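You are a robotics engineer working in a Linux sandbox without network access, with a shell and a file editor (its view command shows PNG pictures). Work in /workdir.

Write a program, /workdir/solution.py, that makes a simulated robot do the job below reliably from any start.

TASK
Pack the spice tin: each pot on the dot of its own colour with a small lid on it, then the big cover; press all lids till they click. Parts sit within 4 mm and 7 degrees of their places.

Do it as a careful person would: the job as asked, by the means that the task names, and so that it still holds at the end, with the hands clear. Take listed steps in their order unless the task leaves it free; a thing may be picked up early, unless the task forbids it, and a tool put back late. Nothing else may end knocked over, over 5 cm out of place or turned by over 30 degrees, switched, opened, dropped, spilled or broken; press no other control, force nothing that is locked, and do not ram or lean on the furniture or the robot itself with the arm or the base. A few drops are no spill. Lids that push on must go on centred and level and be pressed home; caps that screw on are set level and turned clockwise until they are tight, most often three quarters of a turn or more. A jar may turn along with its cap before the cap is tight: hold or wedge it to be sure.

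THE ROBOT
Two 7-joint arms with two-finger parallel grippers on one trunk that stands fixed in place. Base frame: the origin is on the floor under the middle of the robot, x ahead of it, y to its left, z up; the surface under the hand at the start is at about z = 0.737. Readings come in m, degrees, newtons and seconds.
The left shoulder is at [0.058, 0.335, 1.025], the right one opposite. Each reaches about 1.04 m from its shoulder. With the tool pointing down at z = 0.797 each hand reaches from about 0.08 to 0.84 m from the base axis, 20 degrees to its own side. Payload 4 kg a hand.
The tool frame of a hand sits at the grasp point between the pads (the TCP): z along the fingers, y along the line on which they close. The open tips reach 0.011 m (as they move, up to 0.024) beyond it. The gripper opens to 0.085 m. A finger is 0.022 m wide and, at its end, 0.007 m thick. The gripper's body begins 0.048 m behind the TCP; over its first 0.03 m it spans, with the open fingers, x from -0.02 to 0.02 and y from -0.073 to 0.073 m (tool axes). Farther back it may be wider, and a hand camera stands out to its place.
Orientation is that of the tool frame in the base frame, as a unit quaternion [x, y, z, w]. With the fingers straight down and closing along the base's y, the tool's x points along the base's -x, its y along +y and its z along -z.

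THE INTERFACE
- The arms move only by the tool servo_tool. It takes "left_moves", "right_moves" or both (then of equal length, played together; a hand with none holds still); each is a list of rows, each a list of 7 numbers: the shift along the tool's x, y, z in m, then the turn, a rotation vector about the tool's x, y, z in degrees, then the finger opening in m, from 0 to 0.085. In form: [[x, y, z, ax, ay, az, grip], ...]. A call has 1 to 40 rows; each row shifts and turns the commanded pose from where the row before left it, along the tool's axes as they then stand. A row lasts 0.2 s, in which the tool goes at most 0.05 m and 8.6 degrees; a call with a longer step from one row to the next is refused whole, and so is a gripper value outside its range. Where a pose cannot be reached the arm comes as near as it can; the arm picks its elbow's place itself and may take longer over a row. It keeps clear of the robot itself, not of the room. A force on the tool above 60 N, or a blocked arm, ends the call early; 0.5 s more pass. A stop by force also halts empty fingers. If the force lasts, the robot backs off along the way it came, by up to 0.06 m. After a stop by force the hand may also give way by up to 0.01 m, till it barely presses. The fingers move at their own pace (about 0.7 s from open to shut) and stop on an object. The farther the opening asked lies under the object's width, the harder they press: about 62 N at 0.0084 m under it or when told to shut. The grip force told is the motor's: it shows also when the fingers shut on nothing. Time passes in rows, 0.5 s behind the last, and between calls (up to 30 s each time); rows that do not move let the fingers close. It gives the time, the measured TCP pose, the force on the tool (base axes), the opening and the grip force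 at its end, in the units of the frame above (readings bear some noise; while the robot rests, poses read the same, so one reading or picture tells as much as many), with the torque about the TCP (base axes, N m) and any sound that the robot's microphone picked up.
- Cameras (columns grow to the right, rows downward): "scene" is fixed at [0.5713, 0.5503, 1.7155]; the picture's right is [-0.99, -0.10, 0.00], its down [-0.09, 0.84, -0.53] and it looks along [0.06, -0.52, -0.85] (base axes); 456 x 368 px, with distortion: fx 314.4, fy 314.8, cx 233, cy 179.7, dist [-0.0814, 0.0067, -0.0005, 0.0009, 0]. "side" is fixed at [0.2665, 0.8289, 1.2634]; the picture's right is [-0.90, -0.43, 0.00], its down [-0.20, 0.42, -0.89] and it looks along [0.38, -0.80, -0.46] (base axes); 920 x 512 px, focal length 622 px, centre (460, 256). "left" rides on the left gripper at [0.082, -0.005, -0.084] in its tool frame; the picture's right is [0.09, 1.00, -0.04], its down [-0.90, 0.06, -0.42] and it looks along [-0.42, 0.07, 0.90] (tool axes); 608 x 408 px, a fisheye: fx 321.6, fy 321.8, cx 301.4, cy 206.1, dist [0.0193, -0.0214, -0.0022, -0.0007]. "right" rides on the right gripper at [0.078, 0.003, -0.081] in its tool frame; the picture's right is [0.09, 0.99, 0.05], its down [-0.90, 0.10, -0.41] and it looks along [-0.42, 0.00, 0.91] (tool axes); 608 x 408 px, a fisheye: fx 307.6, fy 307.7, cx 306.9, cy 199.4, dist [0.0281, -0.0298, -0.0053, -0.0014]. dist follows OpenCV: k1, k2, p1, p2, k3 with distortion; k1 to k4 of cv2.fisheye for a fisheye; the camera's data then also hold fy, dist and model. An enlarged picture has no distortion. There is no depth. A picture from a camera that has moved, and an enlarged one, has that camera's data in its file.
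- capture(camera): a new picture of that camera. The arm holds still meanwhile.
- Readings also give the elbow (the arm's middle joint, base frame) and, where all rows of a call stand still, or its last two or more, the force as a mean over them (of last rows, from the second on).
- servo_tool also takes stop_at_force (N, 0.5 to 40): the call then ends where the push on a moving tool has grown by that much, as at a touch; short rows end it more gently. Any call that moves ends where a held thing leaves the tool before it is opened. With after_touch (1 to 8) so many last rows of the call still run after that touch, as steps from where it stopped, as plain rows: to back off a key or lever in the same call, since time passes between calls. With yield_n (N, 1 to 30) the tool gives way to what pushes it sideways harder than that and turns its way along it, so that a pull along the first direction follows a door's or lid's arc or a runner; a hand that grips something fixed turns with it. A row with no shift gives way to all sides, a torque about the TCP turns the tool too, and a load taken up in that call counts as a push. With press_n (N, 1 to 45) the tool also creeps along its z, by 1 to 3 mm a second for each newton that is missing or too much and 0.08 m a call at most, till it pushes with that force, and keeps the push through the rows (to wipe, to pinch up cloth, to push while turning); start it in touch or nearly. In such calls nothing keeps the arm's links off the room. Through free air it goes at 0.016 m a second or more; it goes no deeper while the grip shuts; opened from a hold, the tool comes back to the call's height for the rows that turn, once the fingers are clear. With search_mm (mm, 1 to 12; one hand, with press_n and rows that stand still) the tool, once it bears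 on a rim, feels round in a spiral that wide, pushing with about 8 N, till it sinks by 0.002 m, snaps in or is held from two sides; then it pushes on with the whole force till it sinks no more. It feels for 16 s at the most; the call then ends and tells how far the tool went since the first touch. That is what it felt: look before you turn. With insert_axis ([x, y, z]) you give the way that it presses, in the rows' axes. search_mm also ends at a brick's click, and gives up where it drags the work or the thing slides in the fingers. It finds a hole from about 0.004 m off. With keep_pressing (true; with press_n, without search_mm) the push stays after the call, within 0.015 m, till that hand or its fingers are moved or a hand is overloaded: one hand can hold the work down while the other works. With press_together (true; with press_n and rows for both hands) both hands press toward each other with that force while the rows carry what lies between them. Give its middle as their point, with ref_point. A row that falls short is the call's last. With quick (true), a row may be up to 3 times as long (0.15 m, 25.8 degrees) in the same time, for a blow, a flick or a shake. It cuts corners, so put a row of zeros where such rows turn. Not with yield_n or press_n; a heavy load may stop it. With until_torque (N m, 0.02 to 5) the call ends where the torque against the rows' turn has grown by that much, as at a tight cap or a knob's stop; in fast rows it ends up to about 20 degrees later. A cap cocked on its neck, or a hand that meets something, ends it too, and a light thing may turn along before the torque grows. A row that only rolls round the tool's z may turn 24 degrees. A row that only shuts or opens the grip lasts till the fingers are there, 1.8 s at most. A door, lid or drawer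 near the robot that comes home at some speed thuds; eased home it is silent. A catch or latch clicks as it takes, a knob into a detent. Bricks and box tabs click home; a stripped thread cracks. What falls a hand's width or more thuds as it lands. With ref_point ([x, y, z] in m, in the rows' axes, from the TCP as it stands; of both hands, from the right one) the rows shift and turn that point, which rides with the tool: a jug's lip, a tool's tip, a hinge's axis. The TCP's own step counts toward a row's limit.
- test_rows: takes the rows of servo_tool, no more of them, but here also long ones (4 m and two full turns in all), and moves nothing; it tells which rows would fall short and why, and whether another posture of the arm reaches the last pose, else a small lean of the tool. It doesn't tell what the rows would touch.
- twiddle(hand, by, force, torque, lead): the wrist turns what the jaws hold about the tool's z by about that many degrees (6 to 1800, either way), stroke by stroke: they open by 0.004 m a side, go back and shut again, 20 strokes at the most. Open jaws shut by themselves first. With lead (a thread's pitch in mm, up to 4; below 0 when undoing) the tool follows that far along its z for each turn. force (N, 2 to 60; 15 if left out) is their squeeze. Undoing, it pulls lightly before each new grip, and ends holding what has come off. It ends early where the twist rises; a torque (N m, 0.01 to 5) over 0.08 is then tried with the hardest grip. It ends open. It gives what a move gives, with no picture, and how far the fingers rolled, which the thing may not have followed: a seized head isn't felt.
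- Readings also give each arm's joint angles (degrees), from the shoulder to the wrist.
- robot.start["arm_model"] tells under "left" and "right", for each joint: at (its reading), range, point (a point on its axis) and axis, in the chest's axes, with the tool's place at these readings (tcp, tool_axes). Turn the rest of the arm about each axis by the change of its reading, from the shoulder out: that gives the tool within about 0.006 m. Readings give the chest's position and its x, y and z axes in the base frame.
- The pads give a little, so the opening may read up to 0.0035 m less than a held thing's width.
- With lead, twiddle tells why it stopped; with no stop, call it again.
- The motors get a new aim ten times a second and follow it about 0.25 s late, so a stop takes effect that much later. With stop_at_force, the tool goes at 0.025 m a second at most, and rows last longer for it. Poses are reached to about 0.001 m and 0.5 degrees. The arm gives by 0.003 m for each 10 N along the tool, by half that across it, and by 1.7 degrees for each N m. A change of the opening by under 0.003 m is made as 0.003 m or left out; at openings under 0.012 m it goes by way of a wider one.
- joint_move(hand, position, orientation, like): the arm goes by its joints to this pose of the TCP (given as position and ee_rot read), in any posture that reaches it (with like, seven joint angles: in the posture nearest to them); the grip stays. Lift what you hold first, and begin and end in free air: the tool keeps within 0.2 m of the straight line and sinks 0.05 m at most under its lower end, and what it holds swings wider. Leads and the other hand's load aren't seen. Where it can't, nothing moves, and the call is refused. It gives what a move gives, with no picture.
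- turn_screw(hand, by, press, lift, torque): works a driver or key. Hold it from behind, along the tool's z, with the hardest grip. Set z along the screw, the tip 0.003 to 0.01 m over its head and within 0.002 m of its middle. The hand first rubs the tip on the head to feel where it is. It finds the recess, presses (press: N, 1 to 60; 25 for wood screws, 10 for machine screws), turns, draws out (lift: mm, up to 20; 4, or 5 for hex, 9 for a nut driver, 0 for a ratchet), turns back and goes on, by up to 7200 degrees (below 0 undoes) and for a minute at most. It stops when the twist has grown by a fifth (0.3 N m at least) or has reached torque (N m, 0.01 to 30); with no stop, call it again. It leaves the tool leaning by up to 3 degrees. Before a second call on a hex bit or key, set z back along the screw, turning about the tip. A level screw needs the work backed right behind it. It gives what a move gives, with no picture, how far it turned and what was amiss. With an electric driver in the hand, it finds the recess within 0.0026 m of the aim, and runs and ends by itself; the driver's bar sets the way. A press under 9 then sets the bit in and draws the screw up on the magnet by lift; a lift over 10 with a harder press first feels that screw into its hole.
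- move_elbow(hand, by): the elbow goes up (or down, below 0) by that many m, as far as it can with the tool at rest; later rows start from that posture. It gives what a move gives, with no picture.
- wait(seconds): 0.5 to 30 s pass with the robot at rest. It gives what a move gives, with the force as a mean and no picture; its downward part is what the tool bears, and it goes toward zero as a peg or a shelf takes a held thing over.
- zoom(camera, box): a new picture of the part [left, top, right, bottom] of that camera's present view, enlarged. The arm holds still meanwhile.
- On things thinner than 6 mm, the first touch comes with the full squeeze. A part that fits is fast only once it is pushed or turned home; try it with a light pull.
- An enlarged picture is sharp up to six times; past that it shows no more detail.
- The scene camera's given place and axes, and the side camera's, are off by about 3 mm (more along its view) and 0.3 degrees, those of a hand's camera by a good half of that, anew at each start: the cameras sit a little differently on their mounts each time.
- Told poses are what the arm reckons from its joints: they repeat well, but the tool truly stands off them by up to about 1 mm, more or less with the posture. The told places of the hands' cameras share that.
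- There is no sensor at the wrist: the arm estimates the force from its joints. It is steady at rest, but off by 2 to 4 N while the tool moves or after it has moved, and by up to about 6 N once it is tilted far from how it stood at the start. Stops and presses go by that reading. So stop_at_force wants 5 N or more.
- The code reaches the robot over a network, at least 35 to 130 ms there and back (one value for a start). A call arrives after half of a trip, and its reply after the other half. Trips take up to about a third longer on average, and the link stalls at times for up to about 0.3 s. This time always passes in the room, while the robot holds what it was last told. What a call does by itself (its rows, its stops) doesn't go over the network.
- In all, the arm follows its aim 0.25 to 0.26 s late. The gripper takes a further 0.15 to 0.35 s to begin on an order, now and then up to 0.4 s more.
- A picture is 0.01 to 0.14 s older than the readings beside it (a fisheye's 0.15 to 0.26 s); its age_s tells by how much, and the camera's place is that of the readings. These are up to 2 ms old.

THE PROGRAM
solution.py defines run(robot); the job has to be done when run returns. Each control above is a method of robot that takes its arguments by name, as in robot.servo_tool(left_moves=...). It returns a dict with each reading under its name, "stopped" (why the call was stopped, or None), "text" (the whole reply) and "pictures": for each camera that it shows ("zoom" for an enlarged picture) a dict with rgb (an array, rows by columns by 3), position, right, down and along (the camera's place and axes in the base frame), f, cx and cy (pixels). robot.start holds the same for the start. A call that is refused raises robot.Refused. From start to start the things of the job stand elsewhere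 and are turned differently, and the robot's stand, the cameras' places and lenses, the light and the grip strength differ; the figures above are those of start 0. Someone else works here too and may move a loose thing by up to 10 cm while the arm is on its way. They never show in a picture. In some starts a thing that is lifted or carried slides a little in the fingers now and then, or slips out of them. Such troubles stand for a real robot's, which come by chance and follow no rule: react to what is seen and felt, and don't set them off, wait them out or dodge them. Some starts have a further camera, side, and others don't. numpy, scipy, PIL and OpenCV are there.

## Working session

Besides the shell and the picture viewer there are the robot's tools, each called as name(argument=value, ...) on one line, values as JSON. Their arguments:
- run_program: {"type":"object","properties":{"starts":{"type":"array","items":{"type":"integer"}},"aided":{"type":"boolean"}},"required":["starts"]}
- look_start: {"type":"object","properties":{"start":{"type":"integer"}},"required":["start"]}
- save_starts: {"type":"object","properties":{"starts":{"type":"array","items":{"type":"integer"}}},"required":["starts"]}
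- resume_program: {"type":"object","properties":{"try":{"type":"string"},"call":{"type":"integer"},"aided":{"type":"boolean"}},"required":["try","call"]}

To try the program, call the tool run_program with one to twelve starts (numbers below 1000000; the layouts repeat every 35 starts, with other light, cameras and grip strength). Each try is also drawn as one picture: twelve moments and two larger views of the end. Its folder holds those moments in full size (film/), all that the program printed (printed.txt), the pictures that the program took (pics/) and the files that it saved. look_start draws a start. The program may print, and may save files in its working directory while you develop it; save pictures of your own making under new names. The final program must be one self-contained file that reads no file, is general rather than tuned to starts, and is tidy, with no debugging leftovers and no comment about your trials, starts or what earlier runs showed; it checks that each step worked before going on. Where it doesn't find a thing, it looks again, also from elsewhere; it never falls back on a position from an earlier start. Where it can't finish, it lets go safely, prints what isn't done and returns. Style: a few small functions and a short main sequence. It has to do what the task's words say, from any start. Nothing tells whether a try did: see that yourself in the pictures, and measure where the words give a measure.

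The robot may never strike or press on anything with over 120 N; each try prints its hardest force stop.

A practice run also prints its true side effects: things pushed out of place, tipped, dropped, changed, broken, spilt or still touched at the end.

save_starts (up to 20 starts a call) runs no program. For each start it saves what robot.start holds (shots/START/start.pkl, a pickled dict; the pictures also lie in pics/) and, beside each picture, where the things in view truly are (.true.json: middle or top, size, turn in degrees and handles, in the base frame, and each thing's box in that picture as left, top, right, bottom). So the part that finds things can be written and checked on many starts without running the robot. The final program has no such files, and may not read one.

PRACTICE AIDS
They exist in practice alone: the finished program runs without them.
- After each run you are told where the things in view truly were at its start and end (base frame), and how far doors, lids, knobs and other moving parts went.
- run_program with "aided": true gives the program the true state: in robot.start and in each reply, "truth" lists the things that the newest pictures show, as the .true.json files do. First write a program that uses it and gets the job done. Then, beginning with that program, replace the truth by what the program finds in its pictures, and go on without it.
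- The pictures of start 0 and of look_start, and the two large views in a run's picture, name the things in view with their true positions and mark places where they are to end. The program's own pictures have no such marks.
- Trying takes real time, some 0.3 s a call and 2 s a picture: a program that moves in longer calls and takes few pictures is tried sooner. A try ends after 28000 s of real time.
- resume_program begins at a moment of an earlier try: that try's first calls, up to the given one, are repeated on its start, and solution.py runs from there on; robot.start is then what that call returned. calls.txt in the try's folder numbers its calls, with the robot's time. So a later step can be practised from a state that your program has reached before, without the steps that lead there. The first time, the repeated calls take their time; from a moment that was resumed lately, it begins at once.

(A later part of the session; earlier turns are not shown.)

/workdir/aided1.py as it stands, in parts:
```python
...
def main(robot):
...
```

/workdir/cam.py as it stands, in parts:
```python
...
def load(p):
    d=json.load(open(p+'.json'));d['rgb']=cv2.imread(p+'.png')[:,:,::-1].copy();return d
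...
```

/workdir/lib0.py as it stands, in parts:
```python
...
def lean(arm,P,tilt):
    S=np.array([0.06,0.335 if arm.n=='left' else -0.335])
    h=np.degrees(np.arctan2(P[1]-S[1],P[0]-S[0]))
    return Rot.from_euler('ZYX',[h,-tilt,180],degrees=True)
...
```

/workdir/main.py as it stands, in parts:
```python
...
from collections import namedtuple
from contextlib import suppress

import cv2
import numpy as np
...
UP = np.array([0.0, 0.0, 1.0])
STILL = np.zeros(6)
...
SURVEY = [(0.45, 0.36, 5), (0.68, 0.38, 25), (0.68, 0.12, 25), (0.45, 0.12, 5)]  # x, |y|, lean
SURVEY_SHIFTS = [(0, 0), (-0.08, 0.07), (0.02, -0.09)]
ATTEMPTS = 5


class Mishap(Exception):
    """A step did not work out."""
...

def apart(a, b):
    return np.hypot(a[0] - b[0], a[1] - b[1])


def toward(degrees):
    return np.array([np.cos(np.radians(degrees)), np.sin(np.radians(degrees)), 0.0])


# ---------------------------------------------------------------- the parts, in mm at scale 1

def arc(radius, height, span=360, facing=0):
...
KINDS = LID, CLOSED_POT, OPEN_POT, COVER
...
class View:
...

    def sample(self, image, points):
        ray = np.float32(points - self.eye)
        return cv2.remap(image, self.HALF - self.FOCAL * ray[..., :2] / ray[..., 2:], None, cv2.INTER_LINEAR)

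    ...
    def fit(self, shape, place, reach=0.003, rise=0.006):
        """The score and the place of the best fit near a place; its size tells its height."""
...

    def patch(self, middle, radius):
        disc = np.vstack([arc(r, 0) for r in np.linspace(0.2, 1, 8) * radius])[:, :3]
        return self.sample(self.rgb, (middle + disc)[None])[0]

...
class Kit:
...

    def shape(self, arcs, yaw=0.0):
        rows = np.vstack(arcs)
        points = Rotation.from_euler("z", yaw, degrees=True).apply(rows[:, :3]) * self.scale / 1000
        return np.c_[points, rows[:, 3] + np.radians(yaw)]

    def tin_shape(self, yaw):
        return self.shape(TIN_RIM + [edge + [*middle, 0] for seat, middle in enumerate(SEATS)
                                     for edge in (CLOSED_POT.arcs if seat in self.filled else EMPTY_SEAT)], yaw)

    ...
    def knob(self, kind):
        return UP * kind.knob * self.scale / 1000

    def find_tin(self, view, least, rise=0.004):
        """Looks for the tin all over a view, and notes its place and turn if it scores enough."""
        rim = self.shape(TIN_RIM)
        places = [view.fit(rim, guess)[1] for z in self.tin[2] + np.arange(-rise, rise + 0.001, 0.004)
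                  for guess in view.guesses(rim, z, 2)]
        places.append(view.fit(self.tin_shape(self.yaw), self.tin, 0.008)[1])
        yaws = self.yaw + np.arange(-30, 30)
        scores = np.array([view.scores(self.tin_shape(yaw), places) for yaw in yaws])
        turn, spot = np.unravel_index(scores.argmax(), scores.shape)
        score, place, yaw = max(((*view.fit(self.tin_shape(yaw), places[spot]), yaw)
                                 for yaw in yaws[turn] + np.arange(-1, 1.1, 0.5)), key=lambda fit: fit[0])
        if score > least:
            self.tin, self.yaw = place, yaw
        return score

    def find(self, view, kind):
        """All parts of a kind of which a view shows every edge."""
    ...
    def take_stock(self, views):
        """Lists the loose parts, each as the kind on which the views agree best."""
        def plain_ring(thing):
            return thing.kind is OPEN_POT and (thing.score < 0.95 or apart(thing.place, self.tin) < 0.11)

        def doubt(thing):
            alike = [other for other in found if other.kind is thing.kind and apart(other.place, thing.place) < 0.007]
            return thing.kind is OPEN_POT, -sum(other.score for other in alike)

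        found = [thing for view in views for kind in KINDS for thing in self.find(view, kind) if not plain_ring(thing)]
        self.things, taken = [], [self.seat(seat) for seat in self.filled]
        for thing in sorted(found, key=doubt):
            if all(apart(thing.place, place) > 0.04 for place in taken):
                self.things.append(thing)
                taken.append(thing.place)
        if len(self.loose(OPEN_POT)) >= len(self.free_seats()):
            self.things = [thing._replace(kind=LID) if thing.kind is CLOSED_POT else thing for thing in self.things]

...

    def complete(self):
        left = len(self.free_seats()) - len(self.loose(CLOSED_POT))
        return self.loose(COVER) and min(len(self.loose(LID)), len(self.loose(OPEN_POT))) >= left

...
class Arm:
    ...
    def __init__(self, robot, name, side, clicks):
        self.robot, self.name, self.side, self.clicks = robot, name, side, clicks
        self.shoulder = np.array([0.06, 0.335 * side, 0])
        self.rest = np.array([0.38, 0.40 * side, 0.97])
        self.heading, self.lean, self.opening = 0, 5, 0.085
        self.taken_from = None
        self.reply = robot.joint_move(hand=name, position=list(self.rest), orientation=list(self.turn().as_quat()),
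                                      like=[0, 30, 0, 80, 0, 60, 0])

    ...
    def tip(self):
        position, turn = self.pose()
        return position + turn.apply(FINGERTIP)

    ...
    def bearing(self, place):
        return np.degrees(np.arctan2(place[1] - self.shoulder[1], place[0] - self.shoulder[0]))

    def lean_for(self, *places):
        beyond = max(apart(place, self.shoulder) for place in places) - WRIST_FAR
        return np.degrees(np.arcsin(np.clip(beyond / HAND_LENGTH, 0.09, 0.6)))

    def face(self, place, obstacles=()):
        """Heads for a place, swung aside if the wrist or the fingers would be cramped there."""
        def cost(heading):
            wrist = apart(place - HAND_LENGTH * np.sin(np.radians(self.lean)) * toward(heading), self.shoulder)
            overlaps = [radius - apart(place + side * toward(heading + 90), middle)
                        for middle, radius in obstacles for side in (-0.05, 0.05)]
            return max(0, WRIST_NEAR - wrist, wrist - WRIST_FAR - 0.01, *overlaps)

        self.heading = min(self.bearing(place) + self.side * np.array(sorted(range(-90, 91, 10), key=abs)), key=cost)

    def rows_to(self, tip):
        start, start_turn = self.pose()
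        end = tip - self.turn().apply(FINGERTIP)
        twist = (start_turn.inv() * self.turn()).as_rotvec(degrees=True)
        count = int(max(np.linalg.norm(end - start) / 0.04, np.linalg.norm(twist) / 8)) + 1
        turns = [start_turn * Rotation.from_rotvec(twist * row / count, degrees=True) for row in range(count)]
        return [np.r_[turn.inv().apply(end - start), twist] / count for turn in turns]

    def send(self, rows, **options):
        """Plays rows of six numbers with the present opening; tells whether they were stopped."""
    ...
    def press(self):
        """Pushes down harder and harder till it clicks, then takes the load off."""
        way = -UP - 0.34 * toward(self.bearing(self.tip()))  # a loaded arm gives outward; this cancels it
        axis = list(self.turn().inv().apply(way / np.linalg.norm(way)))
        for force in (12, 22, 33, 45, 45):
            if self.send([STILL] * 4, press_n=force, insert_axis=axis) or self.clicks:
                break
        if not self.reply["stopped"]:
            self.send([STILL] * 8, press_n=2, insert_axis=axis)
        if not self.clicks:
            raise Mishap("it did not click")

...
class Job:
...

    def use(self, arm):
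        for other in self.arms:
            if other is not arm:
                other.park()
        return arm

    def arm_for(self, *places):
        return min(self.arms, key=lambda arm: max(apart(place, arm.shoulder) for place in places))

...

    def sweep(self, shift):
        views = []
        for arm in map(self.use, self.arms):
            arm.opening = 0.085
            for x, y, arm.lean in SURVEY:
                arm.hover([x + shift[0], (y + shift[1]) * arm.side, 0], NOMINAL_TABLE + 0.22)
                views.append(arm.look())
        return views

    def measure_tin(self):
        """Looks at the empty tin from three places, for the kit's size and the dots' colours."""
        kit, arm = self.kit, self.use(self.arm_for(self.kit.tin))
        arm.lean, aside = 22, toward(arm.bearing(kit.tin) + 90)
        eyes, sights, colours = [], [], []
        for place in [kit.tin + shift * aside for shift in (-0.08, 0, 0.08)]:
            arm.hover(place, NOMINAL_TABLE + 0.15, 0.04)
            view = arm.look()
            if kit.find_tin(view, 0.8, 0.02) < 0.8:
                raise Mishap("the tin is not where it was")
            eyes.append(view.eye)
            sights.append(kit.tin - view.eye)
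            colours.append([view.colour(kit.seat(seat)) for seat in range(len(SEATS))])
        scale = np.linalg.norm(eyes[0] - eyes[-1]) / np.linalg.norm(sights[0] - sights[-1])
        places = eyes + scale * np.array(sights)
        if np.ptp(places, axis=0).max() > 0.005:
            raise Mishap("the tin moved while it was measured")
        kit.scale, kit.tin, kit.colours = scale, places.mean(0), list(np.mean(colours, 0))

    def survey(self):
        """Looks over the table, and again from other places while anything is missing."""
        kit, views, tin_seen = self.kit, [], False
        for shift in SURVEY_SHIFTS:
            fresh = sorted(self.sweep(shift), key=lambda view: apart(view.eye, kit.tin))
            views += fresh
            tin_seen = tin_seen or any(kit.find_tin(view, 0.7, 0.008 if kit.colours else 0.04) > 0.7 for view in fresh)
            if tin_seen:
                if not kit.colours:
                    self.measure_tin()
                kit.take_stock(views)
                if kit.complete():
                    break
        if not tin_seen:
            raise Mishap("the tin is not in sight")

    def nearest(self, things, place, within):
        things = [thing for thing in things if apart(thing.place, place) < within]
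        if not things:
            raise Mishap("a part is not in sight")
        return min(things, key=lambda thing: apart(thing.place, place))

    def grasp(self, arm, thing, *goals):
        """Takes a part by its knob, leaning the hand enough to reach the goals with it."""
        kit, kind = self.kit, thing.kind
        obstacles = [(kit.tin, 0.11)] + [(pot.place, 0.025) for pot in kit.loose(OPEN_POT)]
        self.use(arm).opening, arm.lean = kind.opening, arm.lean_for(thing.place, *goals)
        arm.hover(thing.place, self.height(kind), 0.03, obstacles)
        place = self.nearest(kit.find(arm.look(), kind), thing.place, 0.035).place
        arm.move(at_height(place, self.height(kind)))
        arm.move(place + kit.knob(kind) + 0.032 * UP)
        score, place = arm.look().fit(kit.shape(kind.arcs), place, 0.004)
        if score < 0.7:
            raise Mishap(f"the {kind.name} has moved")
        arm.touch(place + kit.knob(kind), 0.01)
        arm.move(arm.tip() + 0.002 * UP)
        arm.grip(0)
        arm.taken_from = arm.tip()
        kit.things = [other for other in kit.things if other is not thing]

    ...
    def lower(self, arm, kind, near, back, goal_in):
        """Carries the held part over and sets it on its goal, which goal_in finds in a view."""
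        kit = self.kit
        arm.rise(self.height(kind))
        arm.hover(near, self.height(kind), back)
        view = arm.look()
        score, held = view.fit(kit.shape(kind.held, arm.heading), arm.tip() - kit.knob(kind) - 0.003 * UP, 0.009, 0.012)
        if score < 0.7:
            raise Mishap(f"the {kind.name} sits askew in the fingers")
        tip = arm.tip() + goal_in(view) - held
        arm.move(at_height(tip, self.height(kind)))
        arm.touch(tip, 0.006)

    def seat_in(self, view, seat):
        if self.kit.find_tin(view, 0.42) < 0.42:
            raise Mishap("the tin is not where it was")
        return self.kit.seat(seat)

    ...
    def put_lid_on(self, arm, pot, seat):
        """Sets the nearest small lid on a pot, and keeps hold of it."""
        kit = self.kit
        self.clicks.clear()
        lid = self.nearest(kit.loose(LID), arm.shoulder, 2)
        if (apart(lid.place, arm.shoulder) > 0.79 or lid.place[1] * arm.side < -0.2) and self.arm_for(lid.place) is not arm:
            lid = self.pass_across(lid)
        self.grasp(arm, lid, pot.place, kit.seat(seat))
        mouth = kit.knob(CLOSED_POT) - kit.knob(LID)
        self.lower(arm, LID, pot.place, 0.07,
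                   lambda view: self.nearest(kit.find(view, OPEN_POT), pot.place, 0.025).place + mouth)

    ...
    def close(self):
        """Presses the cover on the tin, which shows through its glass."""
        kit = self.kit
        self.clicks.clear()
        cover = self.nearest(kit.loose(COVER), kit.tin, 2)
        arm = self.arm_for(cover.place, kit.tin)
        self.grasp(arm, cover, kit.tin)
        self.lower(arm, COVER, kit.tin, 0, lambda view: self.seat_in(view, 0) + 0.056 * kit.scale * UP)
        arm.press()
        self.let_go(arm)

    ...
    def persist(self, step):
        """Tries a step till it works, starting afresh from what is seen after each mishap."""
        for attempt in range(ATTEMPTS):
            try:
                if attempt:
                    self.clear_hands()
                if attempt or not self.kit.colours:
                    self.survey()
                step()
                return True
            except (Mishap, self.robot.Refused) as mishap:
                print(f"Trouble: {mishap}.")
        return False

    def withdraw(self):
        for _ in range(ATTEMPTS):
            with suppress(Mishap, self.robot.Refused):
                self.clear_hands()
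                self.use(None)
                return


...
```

```bash
cd /workdir && python - <<'E'
s=open('main.py').read()
def rep(a,b):
    global s
    assert s.count(a)==1,(a,s.count(a))
    s=s.replace(a,b)
rep('from contextlib import suppress\n','from contextlib import suppress\nfrom itertools import product\n')
rep('SURVEY_SHIFTS = [(0, 0), (-0.08, 0.07), (0.02, -0.09)]\nATTEMPTS = 5\n',
    'SURVEY_SHIFTS = [(0, 0), (-0.08, 0.07), (0.02, -0.09)]\nSWINGS = [0, 0, 15, -15, 0, 25]           # of the hands, attempt by attempt, for a change of view\n')
rep('''        self.heading, self.lean, self.opening = 0, 5, 0.085
''','''        self.heading, self.swing, self.lean, self.opening = 0, 0, 5, 0.085
''')
rep('''        self.heading = min(self.bearing(place) + self.side * np.array(sorted(range(-90, 91, 10), key=abs)), key=cost)
''','''        swings = sorted(range(-90, 91, 10), key=lambda swing: abs(swing - self.swing))
        self.heading = min(self.bearing(place) + self.side * np.array(swings), key=cost)
''')
s=s.replace("SWINGS = [0, 0, 15, -15, 0, 25] ","SWINGS = [0, 0, 20, -20, 10, 0] ")
rep('''        for force in (12, 22, 33, 45, 45):
            if self.send([STILL] * 4, press_n=force, insert_axis=axis) or self.clicks:
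                break
''','''        for rows, force in product((4, 10), (12, 22, 33, 45)):
            self.send([STILL] * rows, press_n=force, insert_axis=axis)
            if self.clicks:
                break
''')
rep('''        if self.kit.find_tin(view, 0.42) < 0.42:
''','''        if not self.kit.find_tin(view, 0.38):
''')
rep('''            self.tin, self.yaw = place, yaw
        return score
''','''            self.tin, self.yaw = place, yaw
        return score > least
''')
rep('if kit.find_tin(view, 0.8, 0.02) < 0.8:','if not kit.find_tin(view, 0.8, 0.02):')
rep('any(kit.find_tin(view, 0.7, 0.008 if kit.colours else 0.04) > 0.7 for view in fresh)','any(kit.find_tin(view, 0.7, 0.008 if kit.colours else 0.04) for view in fresh)')
rep('''        for attempt in range(ATTEMPTS):
            try:
''','''        for attempt, swing in enumerate(SWINGS):
            for arm in self.arms:
                arm.swing = swing
            try:
''')
rep('for _ in range(ATTEMPTS):','for _ in SWINGS:')
open('main.py','w').write(s)
E
awk 'length>118{print FILENAME": "FNR": "length}' main.py; grep -n "Trouble" runs/01[35]_*/printed.txt | cut -c1-140
```

```text
main.py: 202: 119
main.py: 451: 120
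main.py: 484: 124
runs/013_start102/printed.txt:168:Trouble: a part is not in sight.
runs/013_start102/printed.txt:553:Trouble: the touch came at the wrong height.
runs/013_start110/printed.txt:499:Trouble: the touch came at the wrong height.
runs/015_start113/printed.txt:73:Trouble: something is in the way.
runs/015_start113/printed.txt:163:Trouble: the small lid has moved.
runs/015_start118/printed.txt:345:Trouble: the small lid has moved.
runs/015_start120/printed.txt:262:Trouble: the fingers are empty.
```

```bash
cd /workdir && export OMP_NUM_THREADS=1 && python - <<'E'
import pickle,glob,numpy as np
for f in sorted(glob.glob('runs/01[0235]_*/log.pkl')):
    L=pickle.load(open(f,'rb'))
    tins=[(i,t['centre'],t['yaw']) for i,l in enumerate(L) for t in (l.get('truth') or []) if t['name']=='spice tin']
    if not tins: continue
    a,b=tins[0],tins[-1]
    print(f,len(L),np.round((np.array(b[1])-a[1])*1000,1),round(b[2]-a[2],1))
L=pickle.load(open('runs/015_start113/log.pkl','rb'))
for i,l in enumerate(L[:22]):
    print(i,l['tag'],[(np.round(t['centre'][:2],3).tolist(),t.get('yaw')) for t in l['truth'] if t['name']=='pot lid'])
E
```

```text
runs/010_start20/log.pkl 60 [0. 0. 0.] 0.0
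runs/010_start38/log.pkl 57 [0. 0. 0.] 0.0
runs/010_start61/log.pkl 54 [0. 0. 0.] 0.0
runs/010_start72/log.pkl 57 [-91. -12.   0.] 0.0
runs/010_start79/log.pkl 57 [0. 0. 0.] 0.0
runs/010_start91/log.pkl 59 [0. 0. 0.] 0.0
runs/012_start102/log.pkl 176 [1. 0. 0.] 0.0
runs/012_start103/log.pkl 52 [0. 0. 0.] 0.0
runs/012_start104/log.pkl 52 [0. 0. 0.] 0.0
runs/012_start105/log.pkl 61 [ 5. -2.  0.] 0.0
runs/012_start106/log.pkl 55 [0. 0. 0.] 0.0
runs/012_start107/log.pkl 60 [ 5. -1.  0.] 0.0
runs/012_start108/log.pkl 94 [0. 1. 0.] 0.0
runs/012_start109/log.pkl 72 [1. 0. 0.] 0.0
runs/013_start102/log.pkl 83 [1. 0. 0.] 0.0
runs/013_start108/log.pkl 57 [-1.  0.  0.] 1.0
runs/013_start110/log.pkl 74 [1. 0. 0.] 0.0
runs/013_start111/log.pkl 63 [0. 0. 0.] 0.0
runs/013_start44/log.pkl 61 [1. 0. 0.] 0.0
runs/013_start9/log.pkl 63 [1. 0. 0.] 0.0
runs/015_start112/log.pkl 58 [0. 0. 0.] 0.0
runs/015_start113/log.pkl 85 [0. 0. 0.] 0.0
runs/015_start115/log.pkl 58 [-1.  0.  0.] 0.0
runs/015_start116/log.pkl 61 [0. 0. 0.] 0.0
runs/015_start117/log.pkl 58 [ 2. -1.  0.] 0.0
runs/015_start118/log.pkl 71 [0. 0. 0.] 0.0
runs/015_start119/log.pkl 61 [2. 1. 0.] 0.0
runs/015_start120/log.pkl 66 [0. 0. 0.] 0.0
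runs/015_start121/log.pkl 61 [0. 0. 0.] 0.0
runs/015_start122/log.pkl 64 [0. 1. 0.] 0.0
runs/015_start123/log.pkl 58 [0. 0. 0.] 0.0
runs/015_start124/log.pkl 55 [0. 0. 0.] 0.0
0 sweep [([0.41, 0.282], 140.0), ([0.749, 0.398], 84.0), ([0.531, -0.225], 160.0), ([0.55, -0.286], -177.0), ([0.48, -0.381], 48.0), ([0.594, -0.207], -130.0), ([0.723, -0.154], -20.0)]
1 sweep [([0.41, 0.282], 140.0), ([0.749, 0.398], 84.0), ([0.531, -0.225], 160.0), ([0.55, -0.286], -177.0), ([0.48, -0.381], 48.0), ([0.594, -0.207], -130.0), ([0.723, -0.154], -20.0)]
2 sweep [([0.41, 0.282], 140.0), ([0.749, 0.398], 84.0), ([0.531, -0.225], 160.0), ([0.55, -0.286], -177.0), ([0.48, -0.381], 48.0), ([0.594, -0.207], -130.0), ([0.723, -0.154], -20.0)]
3 sweep [([0.41, 0.282], 140.0), ([0.749, 0.398], 84.0), ([0.531, -0.225], 160.0), ([0.55, -0.286], -177.0), ([0.48, -0.381], 48.0), ([0.594, -0.207], -130.0), ([0.723, -0.154], -20.0)]
4 sweep [([0.41, 0.282], 140.0), ([0.749, 0.398], 84.0), ([0.531, -0.225], 160.0), ([0.55, -0.286], -177.0), ([0.48, -0.381], 48.0), ([0.594, -0.207], -130.0), ([0.723, -0.154], -20.0)]
5 sweep [([0.41, 0.282], 140.0), ([0.749, 0.398], 84.0), ([0.531, -0.225], 160.0), ([0.55, -0.286], -177.0), ([0.48, -0.381], 48.0), ([0.594, -0.207], -130.0), ([0.723, -0.154], -20.0)]
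6 sweep [([0.41, 0.282], 140.0), ([0.749, 0.398], 84.0), ([0.531, -0.225], 160.0), ([0.55, -0.286], -177.0), ([0.48, -0.381], 48.0), ([0.594, -0.207], -130.0), ([0.723, -0.154], -20.0)]
7 sweep [([0.41, 0.282], 140.0), ([0.749, 0.398], 84.0), ([0.531, -0.225], 160.0), ([0.55, -0.286], -177.0), ([0.48, -0.381], 48.0), ([0.594, -0.207], -130.0), ([0.723, -0.154], -20.0)]
8 measure_tin [([0.41, 0.282], 140.0), ([0.749, 0.398], 84.0), ([0.531, -0.225], 160.0), ([0.55, -0.286], -177.0), ([0.48, -0.381], 48.0), ([0.594, -0.207], -130.0), ([0.723, -0.154], -20.0)]
9 measure_tin [([0.41, 0.282], 140.0), ([0.749, 0.398], 84.0), ([0.531, -0.225], 160.0), ([0.55, -0.286], -177.0), ([0.48, -0.381], 48.0), ([0.594, -0.207], -130.0), ([0.723, -0.154], -20.0)]
10 measure_tin [([0.41, 0.282], 140.0), ([0.749, 0.398], 84.0), ([0.531, -0.225], 160.0), ([0.55, -0.286], -177.0), ([0.48, -0.381], 48.0), ([0.594, -0.207], -130.0), ([0.723, -0.154], -20.0)]
11 grasp small lid [([0.41, 0.282], 140.0), ([0.749, 0.398], 84.0), ([0.531, -0.225], 160.0), ([0.55, -0.286], -177.0), ([0.48, -0.381], 48.0), ([0.594, -0.207], -130.0), ([0.723, -0.154], -20.0)]
12 grasp small lid [([0.41, 0.282], 140.0), ([0.749, 0.398], 84.0), ([0.531, -0.225], 160.0), ([0.55, -0.286], -177.0), ([0.48, -0.381], 48.0), ([0.594, -0.207], -130.0), ([0.723, -0.154], -20.0)]
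13 lower small lid [([0.605, 0.303], 145.0), ([0.749, 0.398], 84.0), ([0.531, -0.225], 160.0), ([0.55, -0.286], -177.0), ([0.48, -0.381], 48.0), ([0.594, -0.207], -130.0), ([0.723, -0.154], -20.0)]
14 sweep [([0.411, 0.281], 138.0), ([0.749, 0.398], 84.0), ([0.531, -0.225], 160.0), ([0.55, -0.286], -177.0), ([0.48, -0.381], 48.0), ([0.594, -0.207], -130.0), ([0.723, -0.154], -20.0)]
15 sweep [([0.411, 0.281], 138.0), ([0.749, 0.398], 84.0), ([0.531, -0.225], 160.0), ([0.55, -0.286], -177.0), ([0.48, -0.381], 48.0), ([0.594, -0.207], -130.0), ([0.723, -0.154], -20.0)]
16 sweep [([0.411, 0.281], 138.0), ([0.749, 0.398], 84.0), ([0.531, -0.225], 160.0), ([0.55, -0.286], -177.0), ([0.48, -0.381], 48.0), ([0.594, -0.207], -130.0), ([0.723, -0.154], -20.0)]
17 sweep [([0.411, 0.281], 138.0), ([0.749, 0.398], 84.0), ([0.531, -0.225], 160.0), ([0.55, -0.286], -177.0), ([0.48, -0.381], 48.0), ([0.594, -0.207], -130.0), ([0.723, -0.154], -20.0)]
18 sweep [([0.411, 0.281], 138.0), ([0.749, 0.398], 84.0), ([0.531, -0.225], 160.0), ([0.55, -0.286], -177.0), ([0.48, -0.381], 48.0), ([0.594, -0.207], -130.0), ([0.723, -0.154], -20.0)]
19 sweep [([0.411, 0.281], 138.0), ([0.749, 0.398], 84.0), ([0.531, -0.225], 160.0), ([0.55, -0.286], -177.0), ([0.48, -0.381], 48.0), ([0.594, -0.207], -130.0), ([0.723, -0.154], -20.0)]
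20 sweep [([0.411, 0.281], 138.0), ([0.749, 0.398], 84.0), ([0.531, -0.225], 160.0), ([0.55, -0.286], -177.0), ([0.48, -0.381], 48.0), ([0.594, -0.207], -130.0), ([0.723, -0.154], -20.0)]
21 sweep [([0.411, 0.281], 138.0), ([0.749, 0.398], 84.0), ([0.531, -0.225], 160.0), ([0.55, -0.286], -177.0), ([0.48, -0.381], 48.0), ([0.594, -0.207], -130.0), ([0.723, -0.154], -20.0)]
```

```bash
cd /workdir && export OMP_NUM_THREADS=1 && python - <<'E'
import pickle,glob,numpy as np
# disturbances: a thing whose position jumps between consecutive looks while staying at the same height, with the hand far off
for f in sorted(glob.glob('runs/01[0235]_*/log.pkl')):
    L=pickle.load(open(f,'rb'))
    for i in range(1,len(L)):
        a,b=L[i-1].get('truth') or [],L[i].get('truth') or []
        if [t['name'] for t in a]!=[t['name'] for t in b]: continue
        for p,q in zip(a,b):
            if 'centre' not in p: continue
            d=np.array(q['centre'])-p['centre']
            if np.hypot(*d[:2])>.015 and abs(d[2])<.004 and not L[i]['tag'].startswith(('lower','pack')) and not L[i-1]['tag'].startswith('pass'):
                print(f[5:17],i,L[i-1]['tag'],'->',L[i]['tag'],p['name'],np.round(d*1000),p['yaw'],q['yaw'])
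E
```

```text
010_start72/ 13 scale -> scale spice tin [-91. -12.   0.] -100.0 -100.0
010_start91/ 19 work -> work pot lid [60.  4.  0.] -61.0 -60.0
012_start102 17 grasp small lid -> grasp small lid pot lid [-43. -12.   0.] -68.0 -67.0
012_start107 38 grasp small lid -> grasp small lid pot lid [43. 48.  0.] 20.0 18.0
012_start109 33 grasp small lid -> grasp small lid pot lid [ 72. -53.   0.] -32.0 -34.0
013_start102 22 grasp small lid -> grasp small lid pot lid [-70. -45.   0.] -59.0 -52.0
013_start108 12 grasp small lid -> grasp small lid pot lid [-42.  70.   0.] 53.0 54.0
013_start110 43 grasp small lid -> grasp small lid pot lid [24. 78.  0.] -141.0 -140.0
013_start9/l 38 grasp small lid -> grasp small lid pot lid [41. 41.  0.] -148.0 -148.0
015_start113 28 grasp small lid -> grasp small lid pot lid [  2. -31.   0.] 84.0 85.0
015_start118 54 grasp small lid -> grasp small lid pot lid [ 61. -42.   0.] 136.0 137.0
```

```bash
cd /workdir && python - <<'E'
s=open('main.py').read()
def rep(a,b):
    global s
    assert s.count(a)==1,(a,s.count(a))
    s=s.replace(a,b)
def doc(sig,text,ind=8):
    rep(sig+'\n',sig+'\n'+' '*ind+'"""'+text+'"""\n')
doc('def apart(a, b):','The level distance between two points.',4)
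doc('def toward(degrees):','The level unit vector of a bearing.',4)
doc('    def sample(self, image, points):',"An image's values where points of the room appear in it.")
doc('    def patch(self, middle, radius):','The colours seen on a level disc.')
doc('    def shape(self, arcs, yaw=0.0):',"Arcs at this kit's size, in metres, turned by yaw.")
doc('    def tin_shape(self, yaw):','The edges of the tin with the pots that are in it by now.')
doc('    def complete(self):','Whether every part that is still needed has been seen.')
doc('    def lean_for(self, *places):','The least lean with which the hand reaches all the places.')
doc('    def rows_to(self, tip):','Rows that take the fingertips straight to a point, and the hand to its heading and lean.')
doc('    def use(self, arm):','Gives an arm the room by parking the other one.')
doc('    def sweep(self, shift):','Views of the whole table.')
doc('    def seat_in(self, view, seat):','Where a view shows a seat of the tin.')
rep('''        found = [thing for view in views for kind in KINDS for thing in self.find(view, kind) if not plain_ring(thing)]
''','''        found = [thing for view, kind in product(views, KINDS) for thing in self.find(view, kind)
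                 if not plain_ring(thing)]
''')
rep('''        score, held = view.fit(kit.shape(kind.held, arm.heading), arm.tip() - kit.knob(kind) - 0.003 * UP, 0.009, 0.012)
''','''        expected = arm.tip() - kit.knob(kind) - 0.003 * UP
        score, held = view.fit(kit.shape(kind.held, arm.heading), expected, 0.009, 0.012)
''')
rep('''        if (apart(lid.place, arm.shoulder) > 0.79 or lid.place[1] * arm.side < -0.2) and self.arm_for(lid.place) is not arm:
''','''        far = apart(lid.place, arm.shoulder) > 0.79 or lid.place[1] * arm.side < -0.2
        if far and self.arm_for(lid.place) is not arm:
''')
rep('''    def nearest(self, things, place, within):
        things = [thing for thing in things if apart(thing.place, place) < within]
        if not things:
            raise Mishap("a part is not in sight")
        return min(things, key=lambda thing: apart(thing.place, place))

''','')
rep('''# ---------------------------------------------------------------- the parts, in mm at scale 1
''','''def nearest(things, place, within=np.inf):
    things = [thing for thing in things if apart(thing.place, place) < within]
    if not things:
        raise Mishap("a part is not in sight")
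    return min(things, key=lambda thing: apart(thing.place, place))


# ---------------------------------------------------------------- the parts, in mm at scale 1
''')
s=s.replace('self.nearest(','nearest(').replace('arm.shoulder, 2)','arm.shoulder)').replace('kit.tin, 2)','kit.tin)')
rep('''            tin_seen = tin_seen or any(kit.find_tin(view, 0.7, 0.008 if kit.colours else 0.04) for view in fresh)
''','''            rise = 0.008 if kit.colours else 0.04
            tin_seen = tin_seen or any(kit.find_tin(view, 0.7, rise) for view in fresh)
''')
open('main.py','w').write(s)
E
python -c "import ast;ast.parse(open('/workdir/main.py').read())"; python -m pyflakes main.py 2>&1 | head; awk 'length>112{print FILENAME": "FNR": "length}' main.py; cp main.py solution.py; cp main.py main_v2.py
```

```text
python3.13: No module named pyflakes
main.py: 95: 118
main.py: 138: 113
main.py: 212: 118
main.py: 223: 116
main.py: 259: 115
main.py: 266: 115
```

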